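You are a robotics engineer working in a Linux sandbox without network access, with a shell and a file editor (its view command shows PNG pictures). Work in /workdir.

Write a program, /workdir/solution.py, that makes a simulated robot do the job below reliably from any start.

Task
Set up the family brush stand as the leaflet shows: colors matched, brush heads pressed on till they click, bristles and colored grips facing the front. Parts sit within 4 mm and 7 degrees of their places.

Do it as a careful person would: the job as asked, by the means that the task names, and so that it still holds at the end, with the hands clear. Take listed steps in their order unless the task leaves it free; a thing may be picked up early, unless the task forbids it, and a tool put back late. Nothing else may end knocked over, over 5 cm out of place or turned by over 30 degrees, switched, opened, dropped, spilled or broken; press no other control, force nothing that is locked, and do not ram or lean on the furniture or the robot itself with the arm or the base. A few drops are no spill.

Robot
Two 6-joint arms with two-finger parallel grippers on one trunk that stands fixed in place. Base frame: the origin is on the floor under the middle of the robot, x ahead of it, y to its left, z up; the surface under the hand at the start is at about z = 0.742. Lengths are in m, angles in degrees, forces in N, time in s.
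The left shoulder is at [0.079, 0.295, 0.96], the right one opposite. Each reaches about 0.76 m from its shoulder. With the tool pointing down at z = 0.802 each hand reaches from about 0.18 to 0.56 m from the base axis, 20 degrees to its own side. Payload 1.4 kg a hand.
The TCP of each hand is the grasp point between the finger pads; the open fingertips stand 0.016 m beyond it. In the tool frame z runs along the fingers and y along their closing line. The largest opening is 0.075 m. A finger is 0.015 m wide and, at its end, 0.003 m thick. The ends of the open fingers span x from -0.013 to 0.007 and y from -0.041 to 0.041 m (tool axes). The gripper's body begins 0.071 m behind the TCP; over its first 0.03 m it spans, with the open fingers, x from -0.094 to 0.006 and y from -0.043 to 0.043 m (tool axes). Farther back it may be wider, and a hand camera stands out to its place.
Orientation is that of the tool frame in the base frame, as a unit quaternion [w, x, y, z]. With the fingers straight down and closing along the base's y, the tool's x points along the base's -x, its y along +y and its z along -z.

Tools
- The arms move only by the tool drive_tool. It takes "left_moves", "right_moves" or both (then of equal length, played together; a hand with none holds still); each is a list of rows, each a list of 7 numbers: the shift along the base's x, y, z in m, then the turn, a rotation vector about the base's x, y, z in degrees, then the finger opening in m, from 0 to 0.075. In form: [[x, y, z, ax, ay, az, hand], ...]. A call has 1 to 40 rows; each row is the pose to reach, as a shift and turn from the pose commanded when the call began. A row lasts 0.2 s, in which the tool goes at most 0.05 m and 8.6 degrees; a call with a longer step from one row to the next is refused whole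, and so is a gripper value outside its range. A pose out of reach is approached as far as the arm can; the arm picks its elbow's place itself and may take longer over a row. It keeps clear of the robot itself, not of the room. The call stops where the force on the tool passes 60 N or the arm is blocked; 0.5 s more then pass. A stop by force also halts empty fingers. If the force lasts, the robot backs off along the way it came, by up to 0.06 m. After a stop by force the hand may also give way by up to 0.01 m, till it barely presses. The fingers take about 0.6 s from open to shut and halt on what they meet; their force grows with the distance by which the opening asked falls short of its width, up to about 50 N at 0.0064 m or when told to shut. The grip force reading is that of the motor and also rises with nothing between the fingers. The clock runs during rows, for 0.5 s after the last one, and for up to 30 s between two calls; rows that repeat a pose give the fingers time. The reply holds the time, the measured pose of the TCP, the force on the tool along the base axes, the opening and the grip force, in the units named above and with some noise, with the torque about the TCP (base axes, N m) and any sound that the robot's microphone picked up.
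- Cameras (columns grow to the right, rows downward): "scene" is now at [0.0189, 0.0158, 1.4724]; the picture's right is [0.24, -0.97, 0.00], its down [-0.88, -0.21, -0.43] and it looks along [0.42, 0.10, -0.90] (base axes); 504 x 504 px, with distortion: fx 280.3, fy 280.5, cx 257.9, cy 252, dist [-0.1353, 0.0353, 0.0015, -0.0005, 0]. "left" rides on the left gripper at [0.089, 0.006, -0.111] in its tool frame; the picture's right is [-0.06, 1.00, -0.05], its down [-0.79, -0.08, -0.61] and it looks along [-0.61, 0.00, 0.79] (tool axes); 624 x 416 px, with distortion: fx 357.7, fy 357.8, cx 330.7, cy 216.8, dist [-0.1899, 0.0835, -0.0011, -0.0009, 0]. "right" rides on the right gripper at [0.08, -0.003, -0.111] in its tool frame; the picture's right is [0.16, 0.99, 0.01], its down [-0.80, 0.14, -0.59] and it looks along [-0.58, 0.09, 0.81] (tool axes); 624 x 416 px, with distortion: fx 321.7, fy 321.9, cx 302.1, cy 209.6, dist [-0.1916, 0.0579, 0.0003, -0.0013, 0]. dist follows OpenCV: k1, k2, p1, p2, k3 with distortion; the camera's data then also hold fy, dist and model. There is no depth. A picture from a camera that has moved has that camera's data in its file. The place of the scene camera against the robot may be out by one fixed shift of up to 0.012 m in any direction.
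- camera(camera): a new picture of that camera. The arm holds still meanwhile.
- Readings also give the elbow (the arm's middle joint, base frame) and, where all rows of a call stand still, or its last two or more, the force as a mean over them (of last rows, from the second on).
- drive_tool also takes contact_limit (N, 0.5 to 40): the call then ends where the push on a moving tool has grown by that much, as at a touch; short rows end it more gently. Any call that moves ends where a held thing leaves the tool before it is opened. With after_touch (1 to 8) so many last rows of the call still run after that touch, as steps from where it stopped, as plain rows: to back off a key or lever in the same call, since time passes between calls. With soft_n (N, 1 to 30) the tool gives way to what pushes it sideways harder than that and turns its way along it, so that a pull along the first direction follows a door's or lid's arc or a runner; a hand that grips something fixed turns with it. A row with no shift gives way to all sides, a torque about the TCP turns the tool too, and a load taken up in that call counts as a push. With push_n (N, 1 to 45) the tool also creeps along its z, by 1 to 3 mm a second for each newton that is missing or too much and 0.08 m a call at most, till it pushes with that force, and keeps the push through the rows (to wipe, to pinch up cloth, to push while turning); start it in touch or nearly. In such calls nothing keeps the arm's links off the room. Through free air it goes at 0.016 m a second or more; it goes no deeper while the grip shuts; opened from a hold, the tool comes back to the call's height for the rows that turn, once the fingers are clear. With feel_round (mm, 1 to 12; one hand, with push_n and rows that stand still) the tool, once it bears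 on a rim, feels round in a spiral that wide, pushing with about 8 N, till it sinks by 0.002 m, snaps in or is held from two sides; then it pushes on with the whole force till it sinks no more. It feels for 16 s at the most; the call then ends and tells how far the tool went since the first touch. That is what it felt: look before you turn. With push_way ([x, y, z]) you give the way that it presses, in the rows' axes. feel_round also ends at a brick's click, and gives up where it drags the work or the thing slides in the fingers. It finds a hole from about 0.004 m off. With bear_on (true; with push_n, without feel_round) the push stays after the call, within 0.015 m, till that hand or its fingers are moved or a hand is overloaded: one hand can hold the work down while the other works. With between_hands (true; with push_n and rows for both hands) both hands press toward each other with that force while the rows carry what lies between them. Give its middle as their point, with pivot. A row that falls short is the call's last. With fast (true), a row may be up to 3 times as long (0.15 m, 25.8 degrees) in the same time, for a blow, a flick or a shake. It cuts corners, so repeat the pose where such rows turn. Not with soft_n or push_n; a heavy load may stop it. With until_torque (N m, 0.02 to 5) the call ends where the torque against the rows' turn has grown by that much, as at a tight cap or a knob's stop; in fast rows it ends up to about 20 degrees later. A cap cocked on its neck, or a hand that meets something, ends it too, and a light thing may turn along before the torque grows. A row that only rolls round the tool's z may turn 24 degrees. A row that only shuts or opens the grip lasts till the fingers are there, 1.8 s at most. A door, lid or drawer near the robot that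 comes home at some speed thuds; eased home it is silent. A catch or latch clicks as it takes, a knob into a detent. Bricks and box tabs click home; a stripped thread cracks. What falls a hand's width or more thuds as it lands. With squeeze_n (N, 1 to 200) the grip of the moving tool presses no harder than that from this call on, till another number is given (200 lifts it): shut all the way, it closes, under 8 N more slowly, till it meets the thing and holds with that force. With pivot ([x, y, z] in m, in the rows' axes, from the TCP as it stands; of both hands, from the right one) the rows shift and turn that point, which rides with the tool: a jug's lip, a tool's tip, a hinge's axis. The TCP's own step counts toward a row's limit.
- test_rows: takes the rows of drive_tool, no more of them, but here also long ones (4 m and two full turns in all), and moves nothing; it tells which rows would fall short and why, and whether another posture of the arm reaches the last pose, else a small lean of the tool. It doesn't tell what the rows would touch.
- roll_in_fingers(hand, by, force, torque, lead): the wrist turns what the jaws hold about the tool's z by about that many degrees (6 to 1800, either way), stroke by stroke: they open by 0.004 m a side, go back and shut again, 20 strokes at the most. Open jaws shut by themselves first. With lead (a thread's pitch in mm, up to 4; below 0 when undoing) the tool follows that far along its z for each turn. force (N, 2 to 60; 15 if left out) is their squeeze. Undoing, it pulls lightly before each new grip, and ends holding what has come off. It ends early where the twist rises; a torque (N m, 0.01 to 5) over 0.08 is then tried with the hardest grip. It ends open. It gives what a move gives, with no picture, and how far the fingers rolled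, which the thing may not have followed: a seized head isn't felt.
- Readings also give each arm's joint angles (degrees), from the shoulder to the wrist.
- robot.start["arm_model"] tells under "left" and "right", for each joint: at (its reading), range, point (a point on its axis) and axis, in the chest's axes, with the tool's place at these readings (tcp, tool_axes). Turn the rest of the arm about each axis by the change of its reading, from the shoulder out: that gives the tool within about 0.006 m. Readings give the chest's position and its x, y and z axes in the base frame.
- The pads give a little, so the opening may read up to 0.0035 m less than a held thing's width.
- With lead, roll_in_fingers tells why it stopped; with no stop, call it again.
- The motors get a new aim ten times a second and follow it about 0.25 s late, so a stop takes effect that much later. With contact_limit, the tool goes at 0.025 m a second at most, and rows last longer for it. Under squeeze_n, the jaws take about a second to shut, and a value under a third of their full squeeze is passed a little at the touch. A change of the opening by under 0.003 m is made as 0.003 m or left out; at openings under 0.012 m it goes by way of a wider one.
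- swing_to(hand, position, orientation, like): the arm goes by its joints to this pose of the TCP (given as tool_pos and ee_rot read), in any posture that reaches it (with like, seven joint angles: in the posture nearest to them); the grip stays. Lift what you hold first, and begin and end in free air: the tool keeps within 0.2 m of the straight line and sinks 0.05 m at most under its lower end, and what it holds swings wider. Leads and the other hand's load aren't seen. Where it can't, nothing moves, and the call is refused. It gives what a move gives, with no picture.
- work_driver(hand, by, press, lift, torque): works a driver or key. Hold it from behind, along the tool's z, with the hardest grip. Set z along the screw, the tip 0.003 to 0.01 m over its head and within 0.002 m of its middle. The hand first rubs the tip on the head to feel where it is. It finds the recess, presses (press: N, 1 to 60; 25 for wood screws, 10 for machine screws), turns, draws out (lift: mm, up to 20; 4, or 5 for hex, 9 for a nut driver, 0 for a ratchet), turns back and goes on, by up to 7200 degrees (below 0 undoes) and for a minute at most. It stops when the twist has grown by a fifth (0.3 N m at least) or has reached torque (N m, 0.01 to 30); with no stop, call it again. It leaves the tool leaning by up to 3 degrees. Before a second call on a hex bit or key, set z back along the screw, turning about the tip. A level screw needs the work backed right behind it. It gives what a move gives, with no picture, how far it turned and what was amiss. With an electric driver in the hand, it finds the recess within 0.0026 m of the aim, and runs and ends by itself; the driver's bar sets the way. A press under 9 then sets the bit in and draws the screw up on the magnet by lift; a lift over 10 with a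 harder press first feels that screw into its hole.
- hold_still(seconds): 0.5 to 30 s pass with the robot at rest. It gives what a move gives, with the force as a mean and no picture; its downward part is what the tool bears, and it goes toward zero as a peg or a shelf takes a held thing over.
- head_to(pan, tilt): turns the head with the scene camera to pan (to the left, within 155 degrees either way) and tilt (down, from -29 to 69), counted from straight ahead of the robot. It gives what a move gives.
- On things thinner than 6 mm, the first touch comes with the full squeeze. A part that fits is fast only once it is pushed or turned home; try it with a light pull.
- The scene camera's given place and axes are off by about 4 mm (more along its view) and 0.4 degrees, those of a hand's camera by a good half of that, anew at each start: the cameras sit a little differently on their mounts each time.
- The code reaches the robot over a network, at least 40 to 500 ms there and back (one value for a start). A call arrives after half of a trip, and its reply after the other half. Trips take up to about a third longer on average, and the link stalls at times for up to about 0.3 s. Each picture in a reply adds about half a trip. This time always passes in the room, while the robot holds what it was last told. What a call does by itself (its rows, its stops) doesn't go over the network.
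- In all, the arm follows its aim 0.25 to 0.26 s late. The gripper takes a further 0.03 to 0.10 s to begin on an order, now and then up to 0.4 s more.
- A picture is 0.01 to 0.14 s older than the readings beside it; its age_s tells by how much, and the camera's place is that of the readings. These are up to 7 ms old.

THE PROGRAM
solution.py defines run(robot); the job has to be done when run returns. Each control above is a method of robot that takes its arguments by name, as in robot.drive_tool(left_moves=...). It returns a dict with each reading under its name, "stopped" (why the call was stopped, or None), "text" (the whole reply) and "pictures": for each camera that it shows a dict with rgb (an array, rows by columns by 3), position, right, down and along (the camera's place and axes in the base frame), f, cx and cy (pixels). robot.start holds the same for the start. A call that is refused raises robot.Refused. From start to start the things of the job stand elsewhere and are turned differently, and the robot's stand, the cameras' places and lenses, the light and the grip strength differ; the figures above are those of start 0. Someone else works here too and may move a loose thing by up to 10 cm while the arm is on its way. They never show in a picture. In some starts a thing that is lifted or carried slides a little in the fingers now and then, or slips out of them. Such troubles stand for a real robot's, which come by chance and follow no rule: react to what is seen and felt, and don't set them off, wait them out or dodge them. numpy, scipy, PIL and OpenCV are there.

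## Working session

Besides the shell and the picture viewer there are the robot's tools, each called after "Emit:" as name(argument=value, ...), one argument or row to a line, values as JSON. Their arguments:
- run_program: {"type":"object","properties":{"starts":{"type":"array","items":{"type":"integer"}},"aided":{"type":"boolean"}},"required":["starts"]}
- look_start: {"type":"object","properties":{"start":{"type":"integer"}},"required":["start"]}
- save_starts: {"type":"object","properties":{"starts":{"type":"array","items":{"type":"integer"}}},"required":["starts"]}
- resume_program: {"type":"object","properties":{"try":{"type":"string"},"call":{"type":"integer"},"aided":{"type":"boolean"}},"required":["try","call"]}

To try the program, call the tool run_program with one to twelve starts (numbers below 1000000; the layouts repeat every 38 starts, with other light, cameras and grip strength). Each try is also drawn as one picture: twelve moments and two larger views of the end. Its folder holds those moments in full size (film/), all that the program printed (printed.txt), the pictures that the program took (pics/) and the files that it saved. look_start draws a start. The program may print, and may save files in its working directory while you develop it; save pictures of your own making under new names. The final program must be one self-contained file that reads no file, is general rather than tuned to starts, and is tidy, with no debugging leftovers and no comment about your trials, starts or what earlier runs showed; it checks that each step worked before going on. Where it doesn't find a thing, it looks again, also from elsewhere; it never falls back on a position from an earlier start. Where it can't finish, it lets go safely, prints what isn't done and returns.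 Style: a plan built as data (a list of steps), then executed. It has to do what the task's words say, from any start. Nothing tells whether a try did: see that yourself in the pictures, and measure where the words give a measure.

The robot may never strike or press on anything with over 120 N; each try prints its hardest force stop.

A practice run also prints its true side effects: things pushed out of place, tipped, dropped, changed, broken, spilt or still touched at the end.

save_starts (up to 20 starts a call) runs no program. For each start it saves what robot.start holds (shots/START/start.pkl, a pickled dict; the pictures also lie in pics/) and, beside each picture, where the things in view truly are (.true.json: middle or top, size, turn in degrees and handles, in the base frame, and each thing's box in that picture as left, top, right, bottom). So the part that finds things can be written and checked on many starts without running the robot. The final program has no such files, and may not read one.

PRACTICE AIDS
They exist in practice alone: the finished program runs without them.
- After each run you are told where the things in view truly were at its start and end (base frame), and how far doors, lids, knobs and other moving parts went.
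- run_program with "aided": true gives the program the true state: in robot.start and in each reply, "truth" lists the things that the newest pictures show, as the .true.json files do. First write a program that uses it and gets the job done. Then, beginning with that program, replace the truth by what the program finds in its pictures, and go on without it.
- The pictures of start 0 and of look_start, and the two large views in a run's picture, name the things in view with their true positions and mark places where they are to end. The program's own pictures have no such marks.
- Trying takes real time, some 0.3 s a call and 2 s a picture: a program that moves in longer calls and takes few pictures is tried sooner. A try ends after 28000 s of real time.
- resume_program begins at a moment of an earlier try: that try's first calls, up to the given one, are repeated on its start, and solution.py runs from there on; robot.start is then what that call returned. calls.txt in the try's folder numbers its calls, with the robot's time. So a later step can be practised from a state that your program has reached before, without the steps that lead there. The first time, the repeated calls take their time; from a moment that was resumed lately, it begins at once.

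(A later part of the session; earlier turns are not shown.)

```bash
cd /workdir && cat tmp/hy.py; cat tmp/seg.sh; python3 tmp/hy.py '038*' 2>&1 | cut -c1-250 | head -60
```

```text
from replay import *
import re
for d in sorted(glob.glob('/workdir/runs/'+sys.argv[1])):
    L=pickle.load(open(d+'/calls.pkl','rb')); out=[]; got={}
    for n,(name,kw,o) in enumerate(L):
        T=[t for t in o.get('truth',[]) if 'size' in t]
        for t in T:
            if 'stand' in t['name']: sy=t['yaw']
        for h in T:
            if h['name']=='brush head':
                for g in T:
                    if g['name'].endswith('toothbrush handle') and norm(np.subtract(g['centre'],h['centre'])[:2])<.012 and h['centre'][2]-g['centre'][2]<.101:
                        got.setdefault(g['name'][:4],[]).append((round(wrap(g['yaw']-sy)),round(wrap(h['yaw']-sy))))
    print(d[-12:],{k:(v[0],v[-1]) for k,v in got.items()})
#!/bin/bash
# seg.sh run from to : lines of out.txt between two call numbers
python3 - "$@" <<'P'
import sys,re,glob
n=0; a,b=int(sys.argv[2]),int(sys.argv[3]); W=int(sys.argv[4]) if len(sys.argv)>4 else 190
for l in open(glob.glob('/workdir/runs/'+sys.argv[1])[-1]+'/out.txt'):
    m=re.search(r'^\s*(?:[a-zA-Z_#]+ )*(\d+) ',l)
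    if m and not l.lstrip().startswith(('wide','gap','inspect')): n=int(m.group(1))
    if a<=n<=b and not l.lstrip().startswith('inspect'): print(re.sub(r'(?<![\d])0\.(\d\d)',r'.\1',l.strip().replace('handle','H').replace('.0 ',' ').replace('.0]',']'))[:W])
P
/038_start11 {'gree': ((0, -4), (4, 0)), 'blue': ((0, -14), (7, -7)), 'pink': ((0, 0), (-1, -1))}
/038_start15 {'pink': ((1, 1), (1, 1)), 'blue': ((1, -1), (1, -1)), 'gree': ((0, -4), (0, -4))}
/038_start16 {'gree': ((-2, -1), (-2, -1)), 'blue': ((1, 1), (1, 1)), 'pink': ((-3, -1), (-3, -1))}
/038_start17 {'gree': ((-1, 1), (-1, 1)), 'blue': ((1, 1), (1, 1)), 'pink': ((-2, 0), (-2, 0))}
/038_start18 {'gree': ((-1, 0), (-1, 0)), 'blue': ((-2, 2), (-2, 2)), 'pink': ((-2, -1), (-2, -1))}
/038_start19 {'gree': ((0, -1), (0, 0)), 'blue': ((0, -2), (0, -2)), 'pink': ((0, 0), (0, 0))}
/038_start20 {'pink': ((-1, 0), (-1, 0)), 'blue': ((1, 0), (0, 0)), 'gree': ((-1, 0), (0, 0))}
/038_start21 {'gree': ((-1, -1), (0, 0)), 'blue': ((0, -2), (0, -2)), 'pink': ((-1, 14), (-7, 8))}
/038_start22 {'gree': ((0, 2), (0, 2)), 'blue': ((0, -2), (0, -2)), 'pink': ((0, 1), (0, 1))}
/038_start23 {'gree': ((1, -1), (1, -1)), 'blue': ((-2, 0), (-2, 0)), 'pink': ((-1, 1), (-1, 1))}
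```

```bash
cd /workdir && cat tmp/dev.py | head -120
```

```text
import sys, pickle, time, traceback
np.set_printoptions(precision=2, suppress=True, linewidth=220)
class Spy:
    def __init__(s, robot):
        s.r=robot; s.start=dict(robot.start); s.now=[]; s.t=0
        if len(s.start.get('pictures',{}))<3: s.start['pictures']=pickle.load(open('/workdir/shots/0/start.pkl','rb'))['pictures']
        s.Refused=robot.Refused; s.log=[('start',{},robot.start)]; s.keep(robot.start); s.last=None
    def keep(s,o):
        s.now=o.get('truth',[]); s.t=o.get('time_s',s.t)
    def __getattr__(s,name):
        def call(**kw):
            o=s.last=getattr(s.r,name)(**kw); s.log.append((name,kw,{**o,'pictures':list(o.get('pictures',()))})); s.keep(o)
            for l in o['text'].splitlines():
                if any(k in l.lower() for k in('sound','click','thud','heard','slip','microphone')): print('   ##',len(s.log)-1,l[:200])
            if o.get('stopped'): print('   ## stopped',len(s.log)-1,o['stopped'])
            return o
        return call
    def dump(s): pickle.dump(s.log,open('calls.pkl','wb'))
KIND={'stand':'stand','tray':'tray','handle':'handle','head':'head','ring':'ring','saucer':'saucer','cup':'cup','box':'floss'}
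def true_of(t,truth):
    c=[x for x in truth if 'size' in x and KIND.get(x['name'].split()[-1])==t.kind and (not t.colour or x['name'].startswith(t.colour))]
    return min(c,key=lambda x:norm(true_pose(x)[:3,3]-t.place())) if c and t.base is not None else None
def nearest(w,t,truth):
    x=true_of(t,truth)
    return np.r_[t.middle()-true_pose(x)[:3,3]-(x['foot_top_z'][1]-x['foot_top_z'][0])*500*UP,wrap(yaw(t.pose())-x['yaw'],SYMMETRY[t.kind]) if t.kind in SYMMETRY else 0] if x else None
def true_pose(t):
    k=KIND.get(t['name'].split()[-1]); T=pose(np.r_[t['centre'][:2],t['foot_top_z'][0]]*1000)@turn(2,t['yaw'])
    return T@shift(0,1.5) if k=='head' else T
def from_truth(w,truth,noise=3):
    for t in truth:
        k=KIND.get(t['name'].split()[-1])
        if not k or 'size' not in t: continue
        c=t['name'].split()[0]; th=w.add(k,c if c in COLOURS else None); T=true_pose(t); th.true=t
        lv=0.03 if k in('stand','tray') else 0.2
        th.put(T,[noise,noise,20,lv,lv,2])
        z0=[x for x in truth if 'stand' in x['name']][0]['foot_top_z'][0]
        w.state.x[w.table_slot]=z0*1000
        w.rest(th)
def overlay(w,pic,matches,name=None,S=2):
    im=cv2.resize(pic.rgb[...,::-1].astype(np.uint8),None,fx=S,fy=S,interpolation=cv2.INTER_CUBIC)
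    cs,_=cv2.findContours(cv2.resize(pic.blocked,None,fx=S,fy=S).astype(np.uint8),cv2.RETR_LIST,cv2.CHAIN_APPROX_SIMPLE); cv2.drawContours(im,cs,-1,(0,255,255),1)
    for t,m in matches.items():
        if hasattr(m,'outline'):
            for u in m.outline.lay(m.view)[0]: cv2.circle(im,tuple(int(k) for k in ((u+.5)*S-.5)*8),8,(255,0,255) if m.good else (0,0,255),-1,cv2.LINE_AA,3)
    if pic.camera.arm: im=im[::-1,::-1].copy()
    if name: cv2.putText(im,name,(5,25),0,0.8,(0,255,255),2); cv2.imwrite(name+'.jpg',im,[1,80])
    return im
def brief(ms): return ' '.join(f"{t.name.replace(' ','')}{'' if m.good else '!'}({m.count},{m.quality:.2f},{m.score:.2f},{m.surprise:.0f})" for t,m in ms.items())
def fmt(v): return '['+' '.join(f'{x:.1f}' for x in v)+']' if v is not None else '-'
Plain=Worker
class Debug(Plain):
    def __init__(s,robot):
        global K; K=s
        sys.stdout=open('out.txt','w',buffering=1); s.spy=Spy(robot); s.focus=[]; s.seat=None; s.seen={}; super().__init__(s.spy); w=s.world
        shoot,find,widely=w.shoot,w.find,w.rematch
        def shoot2(cam):
            snap=snapshot(w,s); p=shoot(cam); pickle.dump((snap,s.spy.last['pictures'][cam.name],cam.name,s.spy.now),open(f's{s.n():03d}.pkl','wb'))
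            for x in s.spy.now:
                if 'size' in x and x['name']!='brush head': s.seen[x['name']]=x
                elif 'size' in x: s.seen[tuple(np.round(np.array(x['centre'])*40))]=x
            return p
        def find2(p,t,*a,**k):
            m=find(p,t,*a,**k)
            if m: print('   found',s.n(),t.name,f'{m.merit:.2f}',fmt(t.place()),fmt(nearest(w,t,s.spy.now)))
            return m
        def widely2(p,t,m,*a):
            r=widely(p,t,m,*a)
            if r is not m and t.kind!='tray': print('    wide',t.name,f'{m.merit:.2f},{m.surprise:.0f}->{r.merit:.2f}',fmt(difference(r.view,r.start)))
            return r
        w.shoot,w.find,w.rematch=shoot2,find2,widely2
    def n(s): return len(s.spy.log)-1
    def look(s,arm):
        ms=super().look(arm); f=[t for t in s.focus if t.base is not None]
        print('   ',s.n(),arm.side[0],brief({t:m for t,m in ms.items() if t in f or not m.good and m.share>.5 and m.count>30 and t.kind!='tray'}),*[fmt(nearest(s.world,t,s.spy.now)) for t in f],s.rel())
        return ms
    def rel(s):
        if len(s.focus)<2: return ''
        t,b=s.focus; r='est'+fmt(difference(t.pose(),s.seat.pose())); x,y=true_of(t,s.spy.now),true_of(b,s.spy.now)
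        if x and y: r+=' true'+fmt(difference(true_pose(x),true_pose(y)@s.seat.offset)[[0,1,2,5]])+f" tilt {x['tilt']},{y['tilt']}"
        return r
    def survey(s):
        super().survey(); print('SURVEY',s.n(),*[f"{t.name.replace(' ','')}{t.seen}{fmt(nearest(s.world,t,list(s.seen.values())))}" for t in s.world.things])
    def grasp(s,t,g):
        s.focus=[t]; print(' grasp',s.n(),t.name,g.arm.side,'pitch',round(np.arccos(-g.tool[2,2])/RAD),'z',round(g.tool[2,3]),'q',fmt(g.arm.solve(t.pose()@g.tool)),f'doubt {t.doubt():.1f}'); super().grasp(t,g)
        print('   gap',round(g.arm.gap,1),'in hand',fmt(difference(inverse(t.local()),g.tool)))
    def insert(s,t,seat):
        s.focus=[t,seat.bearer]; s.seat=seat; print(' insert',s.n(),t.name,f'ending {yaw(seat.offset):.0f},{tilt(seat.offset):.0f}'); return super().insert(t,seat)
    def sink(s,t,seat,h,*a,**k):
        r=super().sink(t,seat,h,*a,**k)
        if not r: print('  BLOCKED',s.n(),t.name,f'{seat.height(t):.1f} for {h}')
        return r
    def reach(s,t,g):
        if not g.width: s.focus=[t]; print(' hook',s.n(),t.name,g.arm.side,round(np.arccos(-g.tool[2,2])/RAD))
        return super().reach(t,g)
    def twist(s,t,a): print(' twist',s.n(),t.name,round(a,1)); return super().twist(t,a)
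    def stand_on(s,t,p): print(' stand_on',s.n(),t.name,fmt(p[:3,3])); return super().stand_on(t,p)
    def inspect(s,t,*a,**k):
        s.focus=[t]; print('  inspect',t.name,f'doubt {t.doubt():.1f}'); return super().inspect(t,*a,**k)
    def work_on(s,t,seat):
        try: r=super().work_on(t,seat)
        except Trouble as e: print('TROUBLE',s.n(),e,[f.name for f in traceback.extract_tb(e.__traceback__)][1:]); raise
        if r: s.focus=[t,seat.bearer]; s.seat=seat; print('DONE',s.n(),f'{s.spy.t:.0f}s',t.name,s.rel()); s.focus=[]
        return r
Worker=Debug; plain_run=run
def run(robot):
    try:
        if 'SNAP' in globals():
            Worker(robot); load_into(K.world,pickle.load(open('/workdir/runs/'+SNAP+'.pkl','rb'))[0],K)
        globals().get('experiment',plain_run)(robot)
    except Exception: traceback.print_exc(file=sys.stdout); raise
    finally: K.spy.dump()

def plain(o): return {k:(v.copy() if isinstance(v,np.ndarray) else v) for k,v in vars(o).items() if isinstance(v,(np.ndarray,int,float,str,bool,np.number,np.bool_)) or v is None}
def snapshot(w,k=None):
    d=dict(state=plain(w.state),w=plain(w),ov=plain(w.overview),arms={s:(plain(a),plain(a.camera)) for s,a in w.arms.items()},things=[(plain(t),t.holder and (t.holder.side if isinstance(t.holder,Arm) else w.things.index(t.holder)),len(t.solids)) for t in w.things])
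    if k: d['seats']={w.things.index(t):(w.things.index(s.bearer),s.offset) for t,s in k.seats.items()}; d['parked']=[a.side for a in k.parked]; g=k.last_grasp; d['grasp']=g and (g.arm.side,g.tool,g.width,g.back,g.opening)
    return d
def load_into(w,d,k=None):
    for p,h,*n in d['things']:
```

```bash
cd /workdir && for r in 11 21; do echo == $r; grep -n -E "grasp|insert|twist|snap|DONE" runs/038_start$r/out.txt | grep -E "head|snap" | head -16 | cut -c1-170; done
```

```text
== 11
214: grasp 399 head right pitch 35 z 21 q [24.0 22.4 134.1 -14.1 99.5 12.0] doubt 0.9
222: insert 411 head ending 0,0
228:   ## 439 heard: snap
231:DONE 444 808s head est[0.0 -0.0 -0.0 -0.0 0.0 -0.3] true[0.4 0.4 0.0 -4.0] tilt 1,0
240: grasp 453 head right pitch 45 z 21 q [16.2 19.8 148.1 -35.5 101.5 10.3] doubt 0.9
247: insert 467 head ending 0,0
255:   ## 484 heard: snap
258:DONE 489 894s head est[-0.1 0.1 0.0 -0.0 -0.0 -0.3] true[0.5 0.1 0.0 -14.0] tilt 0,0
263: grasp 494 head right pitch 45 z 21 q [4.6 22.7 145.1 -36.0 93.4 1.7] doubt 0.9
270: insert 507 head ending 0,0
276:   ## 521 heard: snap
279:DONE 526 961s head est[-0.0 0.0 0.0 -0.0 -0.0 -0.2] true[0.4 0.5 0.0 0.0] tilt 0,0
392:DONE 705 1356s head est[0.1 -0.0 0.2 -0.2 0.1 -0.5] true[-0.6 0.5 0.0 0.0] tilt 0,0
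395:DONE 707 1358s head est[0.2 0.0 0.4 -0.1 0.2 -6.5] true[0.5 -0.7 0.0 -14.0] tilt 0,0
398:DONE 709 1361s head est[0.2 0.3 0.1 0.1 0.0 -1.8] true[-0.6 0.5 0.0 -4.0] tilt 0,0
== 21
237: grasp 466 head right pitch 25 z 29 q [15.2 39.2 103.8 15.5 94.8 12.7] doubt 0.9
244: insert 480 head ending 0,0
252:   ## 494 heard: snap
256:DONE 499 823s head est[-0.0 -0.0 0.0 0.0 -0.0 -0.1] true[0.1 0.0 -1.0 0.0] tilt 0,0
261: grasp 504 head right pitch 25 z 21 q [6.2 40.5 103.6 14.6 95.5 13.9] doubt 0.9
268: insert 517 head ending 0,0
276:   ## 533 heard: snap
279:DONE 538 895s head est[-0.0 -0.0 0.0 0.0 -0.0 -0.4] true[0.1 0.0 -1.0 -1.0] tilt 0,0
284: grasp 543 head right pitch 35 z 21 q [0.8 32.3 123.5 -5.0 104.0 21.5] doubt 0.9
291: insert 557 head ending 0,0
300:   ## 573 heard: snap
304:DONE 578 971s head est[-0.1 -0.2 -0.0 0.0 0.0 0.2] true[-0.2 0.3 0.0 15.0] tilt 1,0
```

```bash
cd /workdir && tmp/seg.sh '038_*t11' 445 489 210; echo; tmp/seg.sh '038_*t21' 539 578 210
```

```text
447 r head(98,.86,1.25,1) [-1.6 -0.5 2.5 0.2]
449 r head(111,.87,1.35,0) [-1.4 -0.4 2.4 0.2]
451 r head(128,.92,1.56,1) [-1.5 -0.4 2.4 -0.4]
453 r head(127,.91,1.50,1) [-1.4 -0.4 2.4 0.4]
grasp 453 head right pitch 45 z 21 q [16.2 19.8 148.1 -35.5 101.5 10.3] doubt 0.9
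456 r head(143,.79,.97,1) [-1.4 -0.4 2.3 0.4]
458 r head(155,.88,.78,2) [-1.3 -0.5 2.3 0.4]
460 r head(157,.86,.51,1) [-1.3 -0.4 2.2 0.4]
465 r head(80,.94,.45,2) [-2.3 -1.3 2 3.4]
gap 13.3 in hand [-0 0.3 0.5 -1.1 -0.1 0.5]
467 r head(88,.95,.67,1) [-2.9 -1.6 2.5 3.5]
insert 467 head ending 0,0
469 r blueH(72,.75,1.08,0) head(93,.85,.45,1) [-1.2 0.1 2.4 13.9] [-0 0.8 2.2 -0.4] est[0.3 1.4 34.5 0.3 -0.1 0] true[1.5 2.1 34 -14] tilt 3,0
471 r blueH(95,.67,1.25,0) head(94,.81,.48,2) [-1.2 0.5 2.1 13.9] [-0 0.8 2.2 -0.4] est[-0.8 -0.5 22.6 -0.2 0 0] true[0.5 0.1 22 -14] tilt 3,0
475 r blueH(90,.66,1.22,1) head(94,.79,.47,2) [-1 0.6 2.2 13.8] [-0 0.8 2.2 -0.4] est[-0.6 1 24.8 0.4 -0 -0.1] true[0.5 1.1 24 -14] tilt 3,0
478 r blueH(99,.71,1.25,2) head(93,.82,.51,2) [-1.9 1 2.4 14.1] [-0.1 0.8 2.2 -0.4] est[-0.1 0.2 24.9 0 -0.5 0.2] true[1.5 0.1 24 -14] tilt 3,0
wide blue ring 1.85,32->1.85 [1.1 0.2 1.3 0.2 0.2 -0.1]
480 r blueH(95,.60,1.20,7) head(94,.83,.48,1) [-1.8 0.6 2.1 14.2] [0 0.9 2.2 -0.4] est[0.1 0.9 14.7 0.2 -0.8 0.3] true[1.5 1.1 14 -14] tilt 3,1
483 r blueH(127,.58,1.25,3) head(85,.82,.54,2) [-2 0.1 2.6 14] [1.1 0.7 2.2 -0.4] est[-0.4 0.1 2.1 -0.4 -0.4 0.1] true[2.5 1.1 1 -14] tilt 3,0
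## 484 heard: snap
485 r blueH(128,.53,1.24,7) head(78,.90,.57,4) [-1.5 0.1 1.9 13.9] [1.2 0.6 2.2 -0.4] est[-0 0 0.5 -0.5 -0.4 0] true[2.5 1.1 0 -14] tilt 4,0
489 r blueH(91,.58,1.12,1) head(132,.77,.86,2) [-0.4 1.3 2.7 13.6] [1.3 1.1 2.2 -0.4] est[-0.8 0.1 0.7 0 -0.9 -0.3] true[0.5 0.1 0 -14] tilt 0,0
DONE 489 894s head est[-0.1 0.1 0 -0 -0 -0.3] true[0.5 0.1 0 -14] tilt 0,0

541 r head(136,.91,1.67,2) [-0.5 -3.2 5.7 0.1]
543 r head(136,.92,1.42,1) [-0.6 -3.2 5.8 -0.6]
grasp 543 head right pitch 35 z 21 q [0.8 32.3 123.5 -5 104 21.5] doubt 0.9
546 r head(139,.85,1.16,1) [-0.5 -3.1 5.7 -0.7]
548 r head(158,.94,.90,1) [-0.5 -3.1 5.6 -0.7]
550 r head(160,.89,.57,1) [-0.5 -3.1 5.5 -0.7]
555 r head(71,.77,.58,4) [0.3 -3.4 5.1 -12.8]
gap 13.4 in hand [-0.2 -0.4 -1.2 2.8 0.2 0]
557 r head(78,.83,.76,0) [0.4 -3.5 5 -13.8]
insert 557 head ending 0,0
559 r pinkH(103,.83,1.40,1) head(78,.79,.55,0) [-2.6 -4.5 6 -14.9] [-1.6 -3.6 5.5 -0.2] est[2.3 -1.9 33.8 -0.5 -0.4 -0.6] true[2.8 -0.7 33 15] tilt 2,0
561 r pinkH(124,.81,1.31,3) head(79,.76,.58,0) [-1.8 -4.1 6.2 -14.7] [-1.7 -3.7 5.5 -0.2] est[0.9 -1.1 26 0 -0.2 -0.4] true[0.8 -0.7 25 15] tilt 2,0
563 r pinkH(111,.86,1.29,3) head(78,.82,.53,0) [-2.1 -4.2 6.6 -15] [-1.6 -3.7 5.5 -0.2] est[0.6 0.1 25.4 0.4 -0.1 -0.7] true[0.8 0.3 24 15] tilt 2,0
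wide pink H 1.69,19->2.21 [-0.2 0.2 3 0.6 -0.7 -0.8]
565 r pinkH(116,.84,1.36,17) head(78,.77,.53,0) [-2.4 -4.3 6.2 -15] [-1.5 -3.4 5.5 -0.8] est[-0.3 -0.1 15.4 1.9 -1.7 -0.7] true[0.8 1.3 14 15] tilt 2,2
568 r pinkH(134,.83,1.27,22) head(69,.83,.61,0) [-2.7 -3.8 6.3 -14.4] [-0.8 -3 5.6 -0.9] est[-2.2 -1.1 6 -0.5 0.1 -0.2] true[0.8 1.3 5 15] tilt 2,1
570 r pinkH(139,.91,1.27,1) head(67,.88,.62,1) [-3.1 -3.2 6.2 -14.4] [-1.8 -4.1 5.6 -0.8] est[-1.4 -0 5.9 -0.1 -0.3 -0.1] true[0.8 0.3 5 15] tilt 2,1
572 r pinkH(128,.84,1.22,4) head(68,.88,.57,2) [-2 -3.7 5.9 -14.4] [-1.6 -4.2 5.6 -0.8] est[-0.5 -0.5 5.1 -0.2 -0.3 -0.2] true[0.8 0.3 4 15] tilt 2,1
## 573 heard: snap
wide head 1.15,0->1.53 [-0 0.6 2.2 -0.1 0.1 -0]
574 r pinkH(146,.83,1.26,3) head(65,.83,.70,0) [-1 -4.9 5.9 -14.3] [-0.8 -4.2 5.6 -0.8] est[-1.7 -0.5 0.1 -0.2 0.5 -0] true[-0.2 1.3 -1 15] tilt 1,0
578 r pinkH(100,.80,1.28,8) head(123,.80,.76,2) [-0.8 -4.3 5.7 -14] [-1.5 -4.1 5.6 -1.1] est[-1.3 -0.7 -0.1 0.4 1.3 0.3] true[-0.2 0.3 0 15] tilt 1,0
DONE 578 971s head est[-0.1 -0.2 -0 0 0 0.2] true[-0.2 0.3 0 15] tilt 1,0
```

```bash
cd /workdir/tmp && cat zoom.py && python3 zoom.py 4 330 038_start11:467:head 038_start11:469:head 038_start21:555:head 038_start21:559:head && echo done
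```

```text
from replay import *
import os; os.path.exists("/workdir/tmp/a.png") and os.remove("/workdir/tmp/a.png")
# zoom.py run:n:name[:z[:half]] ... -> tmp/a.png: raw and overlay crops round a thing
ims=[]; cols=int(sys.argv[1]); S=int(sys.argv[2])
for a in sys.argv[3:]:
    r,n,name,*m=a.split(':'); d=glob.glob('/workdir/runs/'+r+'*')[-1]; w,p=restore(f'{d}/s{int(n):03d}.pkl'); ms=w.study(p)
    o=np.array([float(x) for x in m[0].split(',')]) if m else None; best=None
    for t in w.located():
        if t.name.replace(' ','')==name:
            c=carry(p.camera.view(t)[0],o if o is not None else [0,0,t.height/2]); u=p.project(c)
            if best is None or norm(u-p.size/2)<best[0]: best=(norm(u-p.size/2),u,c,t)
    _,u,c,t=best; half=(float(m[1]) if len(m)>1 else 1.2*max(t.radius,t.height/2))*p.focal[0]/c[2]; k=S/2/half
    M=np.array([[-k,0,S/2+k*u[0]],[0,-k,S/2+k*u[1]]]); raw=cv2.warpAffine(p.rgb[...,::-1].astype(np.uint8),M,(S,S),flags=cv2.INTER_CUBIC); im=raw.copy()
    for x,mm in ms.items():
        if hasattr(mm,'outline'):
            for v in mm.outline.lay(mm.view)[0]: cv2.circle(im,tuple(int(z) for z in (M@np.r_[v,1])*8),8,(255,0,255) if mm.good else (0,0,255),-1,cv2.LINE_AA,3)
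    cv2.putText(raw,f'{r[-7:]}:{n}',(3,14),0,.45,(0,255,255),1); ims.append(np.vstack([raw,im]))
while len(ims)%cols: ims.append(0*ims[0])
cv2.imwrite('/workdir/tmp/a.png',np.vstack([np.hstack(ims[r:r+cols]) for r in range(0,len(ims),cols)]))
done
```

```bash
cd /workdir && cat src/p7_world.py
```

```text
# ---------------------------------------------------------------- the world

RANKS = ('stand', 'tray', 'leaflet', 'cup', 'handle', 'floss', 'ring', 'head', 'saucer')
SCENERY = ('tray', 'leaflet')
DRIFT = [0.04, 0.04, 0, 0, 0, 0.02]
CREEP = [0.06, 0.06, 0.06, 0.08, 0.08, 0.08]
STIRRED = np.array([3, 3, 0.1, 0.1, 0.1, 4])
SLID = np.array([3, 0.15, 3, 0.3, 4, 0.3])
SLIPS = [(8, 0.2, 0), (0, 0.7, 0), (2, 0.7, 11), (2, 0.7, -11), (8, 2, 0)]
ROCKED = np.array([0.5, 0.5, 0.1, 0.3, 0.3, 4])
MOVED_BY = 130
# How well a thing has to match to count as found, and to be followed from picture to picture.
FIND_MERIT = dict(zip(RANKS, (1.45, 1.15, 1.6, 1.7, 1.5, 1.75, 1.95, 1.65, 1.45)))
FOLLOW_MERIT, HELD_MERIT = 1.15, 0.85
# A held thing looks alike in all pictures, so the errors in its distance do not average out.
HELD_VAGUENESS = np.array([1, 1, 8, 1, 1, 1])


class World:
    """The robot and what it knows of the things on the table."""

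    def __init__(self, robot):
        self.robot, self.state = robot, Filter()
        self.arms = {side: Arm(robot, self.state, side) for side in SIDES}
        self.arms['left'].other, self.arms['right'].other = self.arms['right'], self.arms['left']
        self.overview = Camera(self.state, 'scene', robot.start['pictures']['scene'])
        self.table_slot = self.state.add([8], 742)
        self.things, self.fingers = [], Thing(self.state, 'fingers')
        self.fingers.put(np.eye(4), np.zeros(6))

    def add(self, kind, colour=None):
        self.things.append(Thing(self.state, kind, colour))
        return self.things[-1]

    def named(self, *names):
        return [thing for name in names for thing in self.things if name in (thing.name, thing.kind)]

    def located(self):
        return sorted((t for t in self.things if t.located()), key=lambda t: (t.in_hand(), RANKS.index(t.kind)))

    def table(self):
        return self.state.x[self.table_slot[0]]

    def unknown_height(self, points):
        """How high the things whose places are not known may stand at these points."""
        heights = 0
        for thing in self.things:
            if not thing.located() and thing.kind not in SCENERY:
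                near = thing.base is None or norm(points[..., :2] - thing.place()[:2]) < thing.radius + MOVED_BY
                foot = thing.place()[2] - self.table() if thing.seated() else TRAY_FLOOR
                heights = np.maximum(heights, near * (foot + thing.height))
        return heights

    def furnish(self, tray, kind):
        """Gives a tray its collars or pegs, on the side where the things of that kind stand."""
        if np.median([carry(inverse(tray.pose()), thing.place())[1] for thing in self.named(kind)]) < 0:
            tray.base = tray.base @ turn(2, 180)
        tray.set_shape(fittings(kind) + shape('tray', None))

    def rest(self, thing):
        """Tells the filter that the thing stands square on what is under it, if it seems to.

        A head may stand a little higher, on the foot of a peg.
        """
        frame, spread = thing.pose(), 2 if thing.kind == 'head' else 0
        height = self.table() + spread + (self.support(frame[:3, 3]) if thing.radius < 50 else 0)
        errors = difference(shift(*frame[:2, 3], height) @ turn(2, yaw(frame)), frame)[2:5]
        if thing.radius > 50 or abs(errors[0]) < 2.5 + spread and tilt(frame) < 3:
            rows = thing.rows()[2:5] - self.state.pick(self.table_slot, np.eye(3)[:, :1])
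            self.state.tell(rows, errors, [0.1 + spread, 0.1, 0.1] if thing.radius < 50 else [0.05, 0.02, 0.02])

    def shoot(self, camera):
        return self.develop(camera, self.robot.camera(camera=camera.name)['pictures'][camera.name])

    def develop(self, camera, data):
        """Prepares a picture. The first ones of the empty fingers tell how the camera sits on its hand."""
        picture, arm = camera.receive(data), camera.arm
        if arm and not arm.held and arm.gap > 18 and camera.finger_views < 4:
            fingers = self.fingers
            fingers.solids, fingers.holder = finger_edges(arm.gap), arm
            view, rows = camera.view(fingers)
            match = Match(picture, fingers.solids, view, self.state.covariance(rows), [], 1.6)
            if match.good:
                self.absorb(picture, fingers, match)
                camera.finger_views += 1
        if arm:
            camera.block_fingers(picture)
        return picture

    def screens(self, camera, thing, frame):
        """The solids that may hide the thing from the camera if it is at frame."""
        back, result = inverse(camera.pose()), []
        sight = carry(back @ frame, [0, 0, thing.height / 2])
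        for other in self.located():
            view = back @ other.pose()
            middle = carry(view, [0, 0, other.height / 2])
            aside = norm(middle - sight * np.clip(middle @ sight / (sight @ sight), 0, 1))
            if other is not thing and other.kind != 'leaflet' and aside < sum(
                    np.hypot(t.radius, t.height / 2) for t in (thing, other)):
                result += [(solid, view) for solid in other.bodies]
        if thing.kind == 'handle' and not thing.holder and upright(frame):
            result.append((HOLDER, back @ frame))
        return result

    def match(self, picture, thing):
        view, rows = picture.camera.view(thing)
        solids = thing.solids if thing.doubt() < 12 else thing.bodies
        screens = self.screens(picture.camera, thing, thing.pose())
        least = HELD_MERIT if thing.in_hand() else FIND_MERIT[thing.kind] - 0.3
        return Match(picture, solids, view, self.state.covariance(rows), screens, (min(least, FOLLOW_MERIT), least),
                     HELD_VAGUENESS if thing.in_hand() else 1)

    def match_widely(self, picture, thing, match, anchored):
        """Tries whether the thing, or the hand with the camera, has moved more than expected."""
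        state, arm, before = self.state, picture.camera.arm, self.state.P.copy()
        scale = [1, 1, 0, 0, 0, 0.3] if thing.radius > 50 else [1, 1, 1, 1, 1, 4 if thing.kind == 'head' else 1]
        thing.loosen(ROCKED if thing.seated() else STIRRED * scale)
        if arm and not anchored:
            state.loosen(arm.slack, 3 * SLACK)
        return self.rematch(picture, thing, match, 0.25, before)

    def match_slid(self, picture, thing, match):
        """Tries whether the thing has slid or swung in the fingers."""
        size = np.clip(thing.height / 60, 0.2, 1)
        for drop, scale, swing in SLIPS[:1 if match.quality > 0.85 else None]:
            before, base, plain = self.state.P.copy(), thing.base, match
            thing.let_slide(scale * SLID * [size, 1, size, 1, 1, 1], size * drop, swing)
            match = self.rematch(picture, thing, match, 0.33 if scale > 0.2 else 0.22, before)
            if match is plain:
                thing.base = base
        return match

    def rematch(self, picture, thing, match, gain, before):
        """Keeps the loosened filter only if it gives a match that is better by gain."""
        wider = self.match(picture, thing)
        needed = max(match.merit + (gain if match.surprise < 30 else -0.05), FOLLOW_MERIT)
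        needed += wider.surprise * (1 - wider.quality) / 50
        if wider.good and wider.count > max(0.5 * match.count, 25) and wider.merit > needed:
            return wider
        self.state.P = before
        return match

    def absorb(self, picture, thing, match):
        """Tells the filter of a match. A tray's outline is vague, and a head's says little about its turn."""
        state, start = self.state, match.start
        trust = np.eye(6) * (0.15 if thing.kind == 'tray' and picture.camera.arm else 1)
        if thing.kind == 'head':
            axis = np.r_[0, 0, 0, 12 * start[:3, 2]]
            trust = np.linalg.inv(np.eye(6) + match.information @ np.outer(axis, axis))
        x, P = state.x.copy(), state.P
        for _ in range(2):
            view, rows = picture.camera.view(thing)
            curved = difference(view, start) - rows @ (state.x - x)
            state.x, state.P = x, P
            state.update(rows, trust @ match.information, trust @ (match.pull - match.information @ curved))

    def take_in(self, picture, thing, match):
        """Absorbs a match and reads the marks that tell which way the thing faces."""
        self.absorb(picture, thing, match)
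        reader = {'handle': self.read_grip, 'head': self.read_tufts, 'floss': self.read_label}.get(thing.kind)
        if reader:
            reader(picture, thing, match)

    def study(self, picture):
        """Fits everything that the picture should show. Returns the match for each such thing."""
        matches, anchored = {}, False
        for thing in self.located():
            middle = carry(inverse(picture.camera.pose()), thing.middle())
            if thing.kind == 'leaflet' or middle[2] < 0.3 * norm(middle) or picture.camera.arm and norm(middle) > 520:
                continue
            thing.loosen(CREEP if thing.in_hand() else DRIFT)
            match = self.match(picture, thing)
            if match.count < 14:
                continue
            if thing.in_hand():
                match = self.match_slid(picture, thing, match)
            elif (match.quality < 0.7 or not match.good) and match.share > 0.3:
                match = self.match_widely(picture, thing, match, anchored)
            if match.good:
                self.take_in(picture, thing, match)
                anchored |= thing.kind != 'tray' and match.count > 100
            clear = match.good or match.quality < 0.5 or not thing.seated()
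            if clear and picture.camera.arm and match.share > 0.5 and match.count > 30:
                thing.seen, thing.missed = thing.seen + match.good, 0 if match.good else thing.missed + 1
            matches[thing] = match
        return matches

    def coat(self, picture, handle, view, colour, heights):
        """How much of the colour the handle shows at each angle, and how much of it is in sight there."""
        points = on_round(ROUND[:, None], 14.1, np.array(heights))
        eye = inverse(view)[:3, 3]
        pixels = picture.project(carry(view, points))
        shown = picture.shows(pixels) & ((unit((eye - points)[..., :2]) * unit(points[..., :2])).sum(-1) > 0.35)
        for solid, frame in self.screens(picture.camera, handle, picture.camera.pose() @ view):
            back = inverse(frame)
            shown[shown] = ~solid.hides(carry(back @ view, points[shown]), back[:3, 3])
        return (sample(picture.tinted(colour), pixels) * shown).mean(1), shown.mean(1)

    def colour_of(self, picture, thing, view):
        """The colour of the ring or handle that is seen there, if it is clear."""
        if thing.kind == 'ring':
            pixels = picture.project(carry(view, on_round(ROUND[::8], 7.3, thing.height)))
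            amounts = [sample(picture.paint(colour), pixels).sum() for colour in COLOURS]
        else:
            amounts = [max(self.coat(picture, thing, view, colour, heights)[0].sum()
                           for heights in ([BAND - 2], [BAND], [BAND + 2], GRIP_HEIGHTS)) for colour in COLOURS]
        first, second = np.sort(amounts)[:0:-1]
        return COLOURS[np.argmax(amounts)] if first > 3 + 2 * second else None

    def read_grip(self, picture, handle, match):
        """Turns the handle's frame to where its coloured grip is, or must be since it is nowhere else."""
        paint, shown = self.coat(picture, handle, match.view, handle.colour, GRIP_HEIGHTS)
        handle.votes += paint - 0.4 * shown - 0.3 * shown * handle.votes
        fits = (np.abs(wrap(ROUND[:, None] - ROUND)) < GRIP_ANGLE) @ handle.votes
        likely = ROUND[fits > fits.max() - 0.6]
        if handle.doubt() > 7 or fits[np.abs(wrap(ROUND)) < 10].max() < fits.max() - 3:
            likely = wrap(likely - ROUND[fits.argmax()])
            steps = fits.argmax() + round(likely.mean() / ROUND[1])
            handle.votes = np.roll(handle.votes, -steps)
            handle.face(steps * ROUND[1], 5 + likely.std())
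        elif paint.sum() > 8 and norm(match.view[:3, 3]) < 330:
            handle.readings += 1

    def read_bristles(self, picture, head):
        """Tries all the ways that a head may face, and keeps the one that fits best."""
        view, rows = picture.camera.view(head)
        covariance = self.state.covariance(rows) + both(view) @ np.diag(np.square([1, 1, 1, 0, 0, 15])) @ both(view).T
        screens = self.screens(picture.camera, head, head.pose())
        match = max((Match(picture, head.solids, view @ turn(2, angle), covariance, screens, FOLLOW_MERIT)
                     for angle in range(0, 360, 30)), key=lambda match: (match.good, match.merit))
        if match.good:
            head.face(yaw(inverse(view) @ match.view), 6)
            head.loosen([0.5, 0.5, 0.5, 0, 0, 0])
            head.readings, match = 0, self.match(picture, head)
        if match.good:
            self.take_in(picture, head, match)

    def read_tufts(self, picture, head, match):
        """Measures a head's turn by the stripes that its tufts make when they are seen from above."""
        view, angle = picture.camera.view(head)[0], 0
        eye = inverse(view)[:3, 3] - BRUSH[:3, 3]
        if norm(eye) > 230 or eye[2] < 0.55 * norm(eye) or match.share < 0.6:
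            return
        slopes = [cv2.Scharr(picture.smooth, -1, *order) for order in ((1, 0), (0, 1))]
        side = on_round(*grid(ROUND, [5.6], np.linspace(4.6, 8.6, 9)))
        for _ in range(2):
            frame = view @ turn(2, angle) @ BRUSH
            points = carry(frame, side[(unit(inverse(frame)[:3, 3] - side) * unit(side * [1, 1, 0])).sum(1) > 0.45])
            pixels, angles = picture.project(points), angle + np.arange(-25, 25, 0.25)
            gradients = np.stack([sample(slope, pixels) for slope in slopes], -1)
            ways = unit(picture.project(points + (view @ turn(2, angles))[:, None, :3, 1]) - pixels)
            misfits = (np.einsum('anj,ncj->anc', ways, gradients) ** 2).sum((1, 2))
            angle = angles[misfits.argmin()]
        if picture.shows(pixels).all() and misfits.min() < 0.045 * (gradients ** 2).sum() and abs(angle) < 25:
            if (head.readings or head.seated()) and abs(angle) < 5:
                self.state.tell(head.turn_row(), [angle], [1.2])
                head.readings += 1
            else:
                head.face(angle, 1.5)
                head.readings = 1

    def read_label(self, picture, floss, match):
        """Turns the frame of a floss box that may have tumbled, so that the lettering is at its top."""
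        facing = unit(inverse(match.view)[:3, 3])[0]
        if not floss.holder and abs(facing) > 0.4 and match.share > 0.95:
            word = np.c_[(*grid([9 * np.sign(facing)], np.arange(-14, 15), np.arange(30, 36)),)]
            turns = shift(z=floss.height / 2) @ turn(0, [0, 90, 180, 270]) @ shift(z=-floss.height / 2)
            paleness = -sample(picture.hsv[1].copy(), picture.project(carry(match.view @ turns, word))).mean(1)
            if paleness.max() > paleness[0] + 0.03:
                floss.base = floss.base @ turns[paleness.argmax()]
                floss.loosen([2, 2, 2, 1, 1, 1])

    def support(self, places):
        """How high over the table the surface is at a place, or at each of many."""
        heights = np.zeros(np.shape(places)[:-1])
        for thing in self.located():
            if thing.kind in ('stand', 'tray'):
                over = thing.bodies[-1].distance(carry(inverse(thing.pose()), places) * [1, 1, 0] + 3 * UP) < 0
                heights = np.maximum(heights, over * (DECK if thing.kind == 'stand' else TRAY_FLOOR))
        return heights

    def guesses(self, picture, thing, centre, radius, fallen):
        """The poses of the upright or fallen thing near centre that fit the picture best, and how coarse they are."""
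        eye, centre = picture.camera.pose(), np.r_[centre[:2], self.table()]
        pixel, size = norm(centre - eye[:3, 3]) / picture.focal[0], thing.radius + fallen * thing.height / 12
        blur = 1 if size < 6 * pixel else 2 if size < 20 * pixel else 4
        step, tile = 1.3 * blur * pixel, 0.2 * pixel * picture.focal[0]
        if fallen:
            posture, size, period = lying(thing), max(thing.radius, thing.height / 2), 360
        else:
            posture, period = np.eye(4), 0 if thing.kind in ('handle', 'head') else SYMMETRY.get(thing.kind, 0)
        angles = np.linspace(-90, period - 90, int(period * RAD * size / step / 1.5) + 1, endpoint=False)
        if thing.kind == 'leaflet':
            angles = np.arange(-130, -49, 5)
        cells = np.arange(-tile / 2, tile / 2, step)
        moves = np.c_[(*grid(cells, cells, [0]),)]
        tiles, found = np.arange(-(radius // tile) - 1, radius // tile + 2) * tile, []
        for place in centre + np.c_[(*grid(tiles, tiles, [0]),)]:
            spot = carry(inverse(eye) @ pose(place) @ posture, thing.height / 2 * UP)
            if (norm(place - centre) > radius + tile / 2 or spot[2] < 60 or picture.camera.arm and norm(spot) > 500
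                    or (np.abs(picture.project(spot) - picture.size / 2) > picture.size / 2 + 20).any()):
                continue
            levels = self.support(place + moves) * (thing.radius < 50)
            for angle in angles:
                frame = pose(place) @ turn(2, angle) @ posture
                view, shifts = inverse(eye) @ frame, moves + np.outer(levels, UP)
                outline = Outline(picture, thing.bodies, view, cropped=False)
                scores = outline.scores(view, np.c_[shifts @ eye[:3, :3], 0 * shifts], blur, 60)
                for _ in range(2):
                    best = shifts[scores.argmax()]
                    found.append((scores.max(), pose(best) @ frame))
                    scores[norm(shifts - best) < 15] = -1
        found = [frame for _, frame in sorted(found, key=lambda item: -item[0])[:150] if self.has_room(thing, frame)]
        rise, lean = (10, 7) if fallen else (0.5, 0.2) if thing.base is None or thing.radius > 50 else (2, 3)
        return found[:6], [step, step, rise, lean, lean, 0.5 * period / len(angles)]

    def has_room(self, thing, frame):
        for other in self.located():
            spot = carry(inverse(other.pose()), frame[:3, 3])
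            if other.kind == 'leaflet' and spot[1] > 0 and abs(spot[0]) < 330:
                return False
            alike = other.kind == thing.kind or not {thing.kind, other.kind} & {'stand', *SCENERY}
            if other is not thing and alike and abs(spot[2]) < 20 and norm(spot) < 8 + 0.55 * (thing.radius + other.radius):
                return False
        return True

    def belongs_to_stand(self, eye, thing, match):
        """Whether the match is in line with one of the stand's sockets, which resemble some of the parts."""
        beyond = carry(eye, 3 * carry(match.view, match.outline.rows[:, :3]))
        for stand in self.located():
            if stand.kind == 'stand' and thing.kind not in SCENERY:
                back = inverse(stand.pose())
                hidden = [solid.hides(carry(back, beyond), carry(back, eye[:3, 3])) for solid in stand.bodies]
                return np.any(hidden, 0).mean() > 0.5 and match.quality < 0.8
        return False

    def candidates(self, picture, thing, centre, radius, fallen):
        """Matches the thing at each of the best guesses."""
        frames, sigmas = self.guesses(picture, thing, centre, radius, fallen)
        eye = picture.camera.pose()
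        for frame in frames:
            screens, view = self.screens(picture.camera, thing, frame), inverse(eye) @ frame
            axis = np.r_[0, 0, 0, view[:3, 2]] * (30 if thing.kind == 'head' else 0)
            covariance = both(eye).T @ np.diag(np.square(sigmas)) @ both(eye) + np.outer(axis, axis)
            for angle in range(0, 360, 90 if thing.kind == 'head' else 360):
                yield Match(picture, thing.bodies, view @ turn(2, angle), covariance, screens, FIND_MERIT[thing.kind])

    def find(self, picture, thing, centre, radius):
        """Looks for a thing whose place is not known. A part that has got lost may also have fallen over."""
        eye, matches = picture.camera.pose(), list(self.candidates(picture, thing, centre, radius, False))
        if thing.base is not None and thing.height > 0.6 * thing.radius and thing.kind not in SCENERY:
            matches += self.candidates(picture, thing, centre, radius, True)
        for match in sorted(matches, key=lambda match: -match.merit - 0.15 * upright(eye @ match.view)):
            if (match.good and match.share > 0.55 and self.has_room(thing, eye @ match.view)
                    and not self.belongs_to_stand(eye, thing, match)
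                    and (not thing.colour or self.colour_of(picture, thing, match.view) == thing.colour)):
                thing.put(eye @ match.view, [25, 25, 12, 10, 10, 10])
                thing.seen = int(bool(picture.camera.arm))
                self.rest(thing)
                self.take_in(picture, thing, match)
                return match
        return None
```

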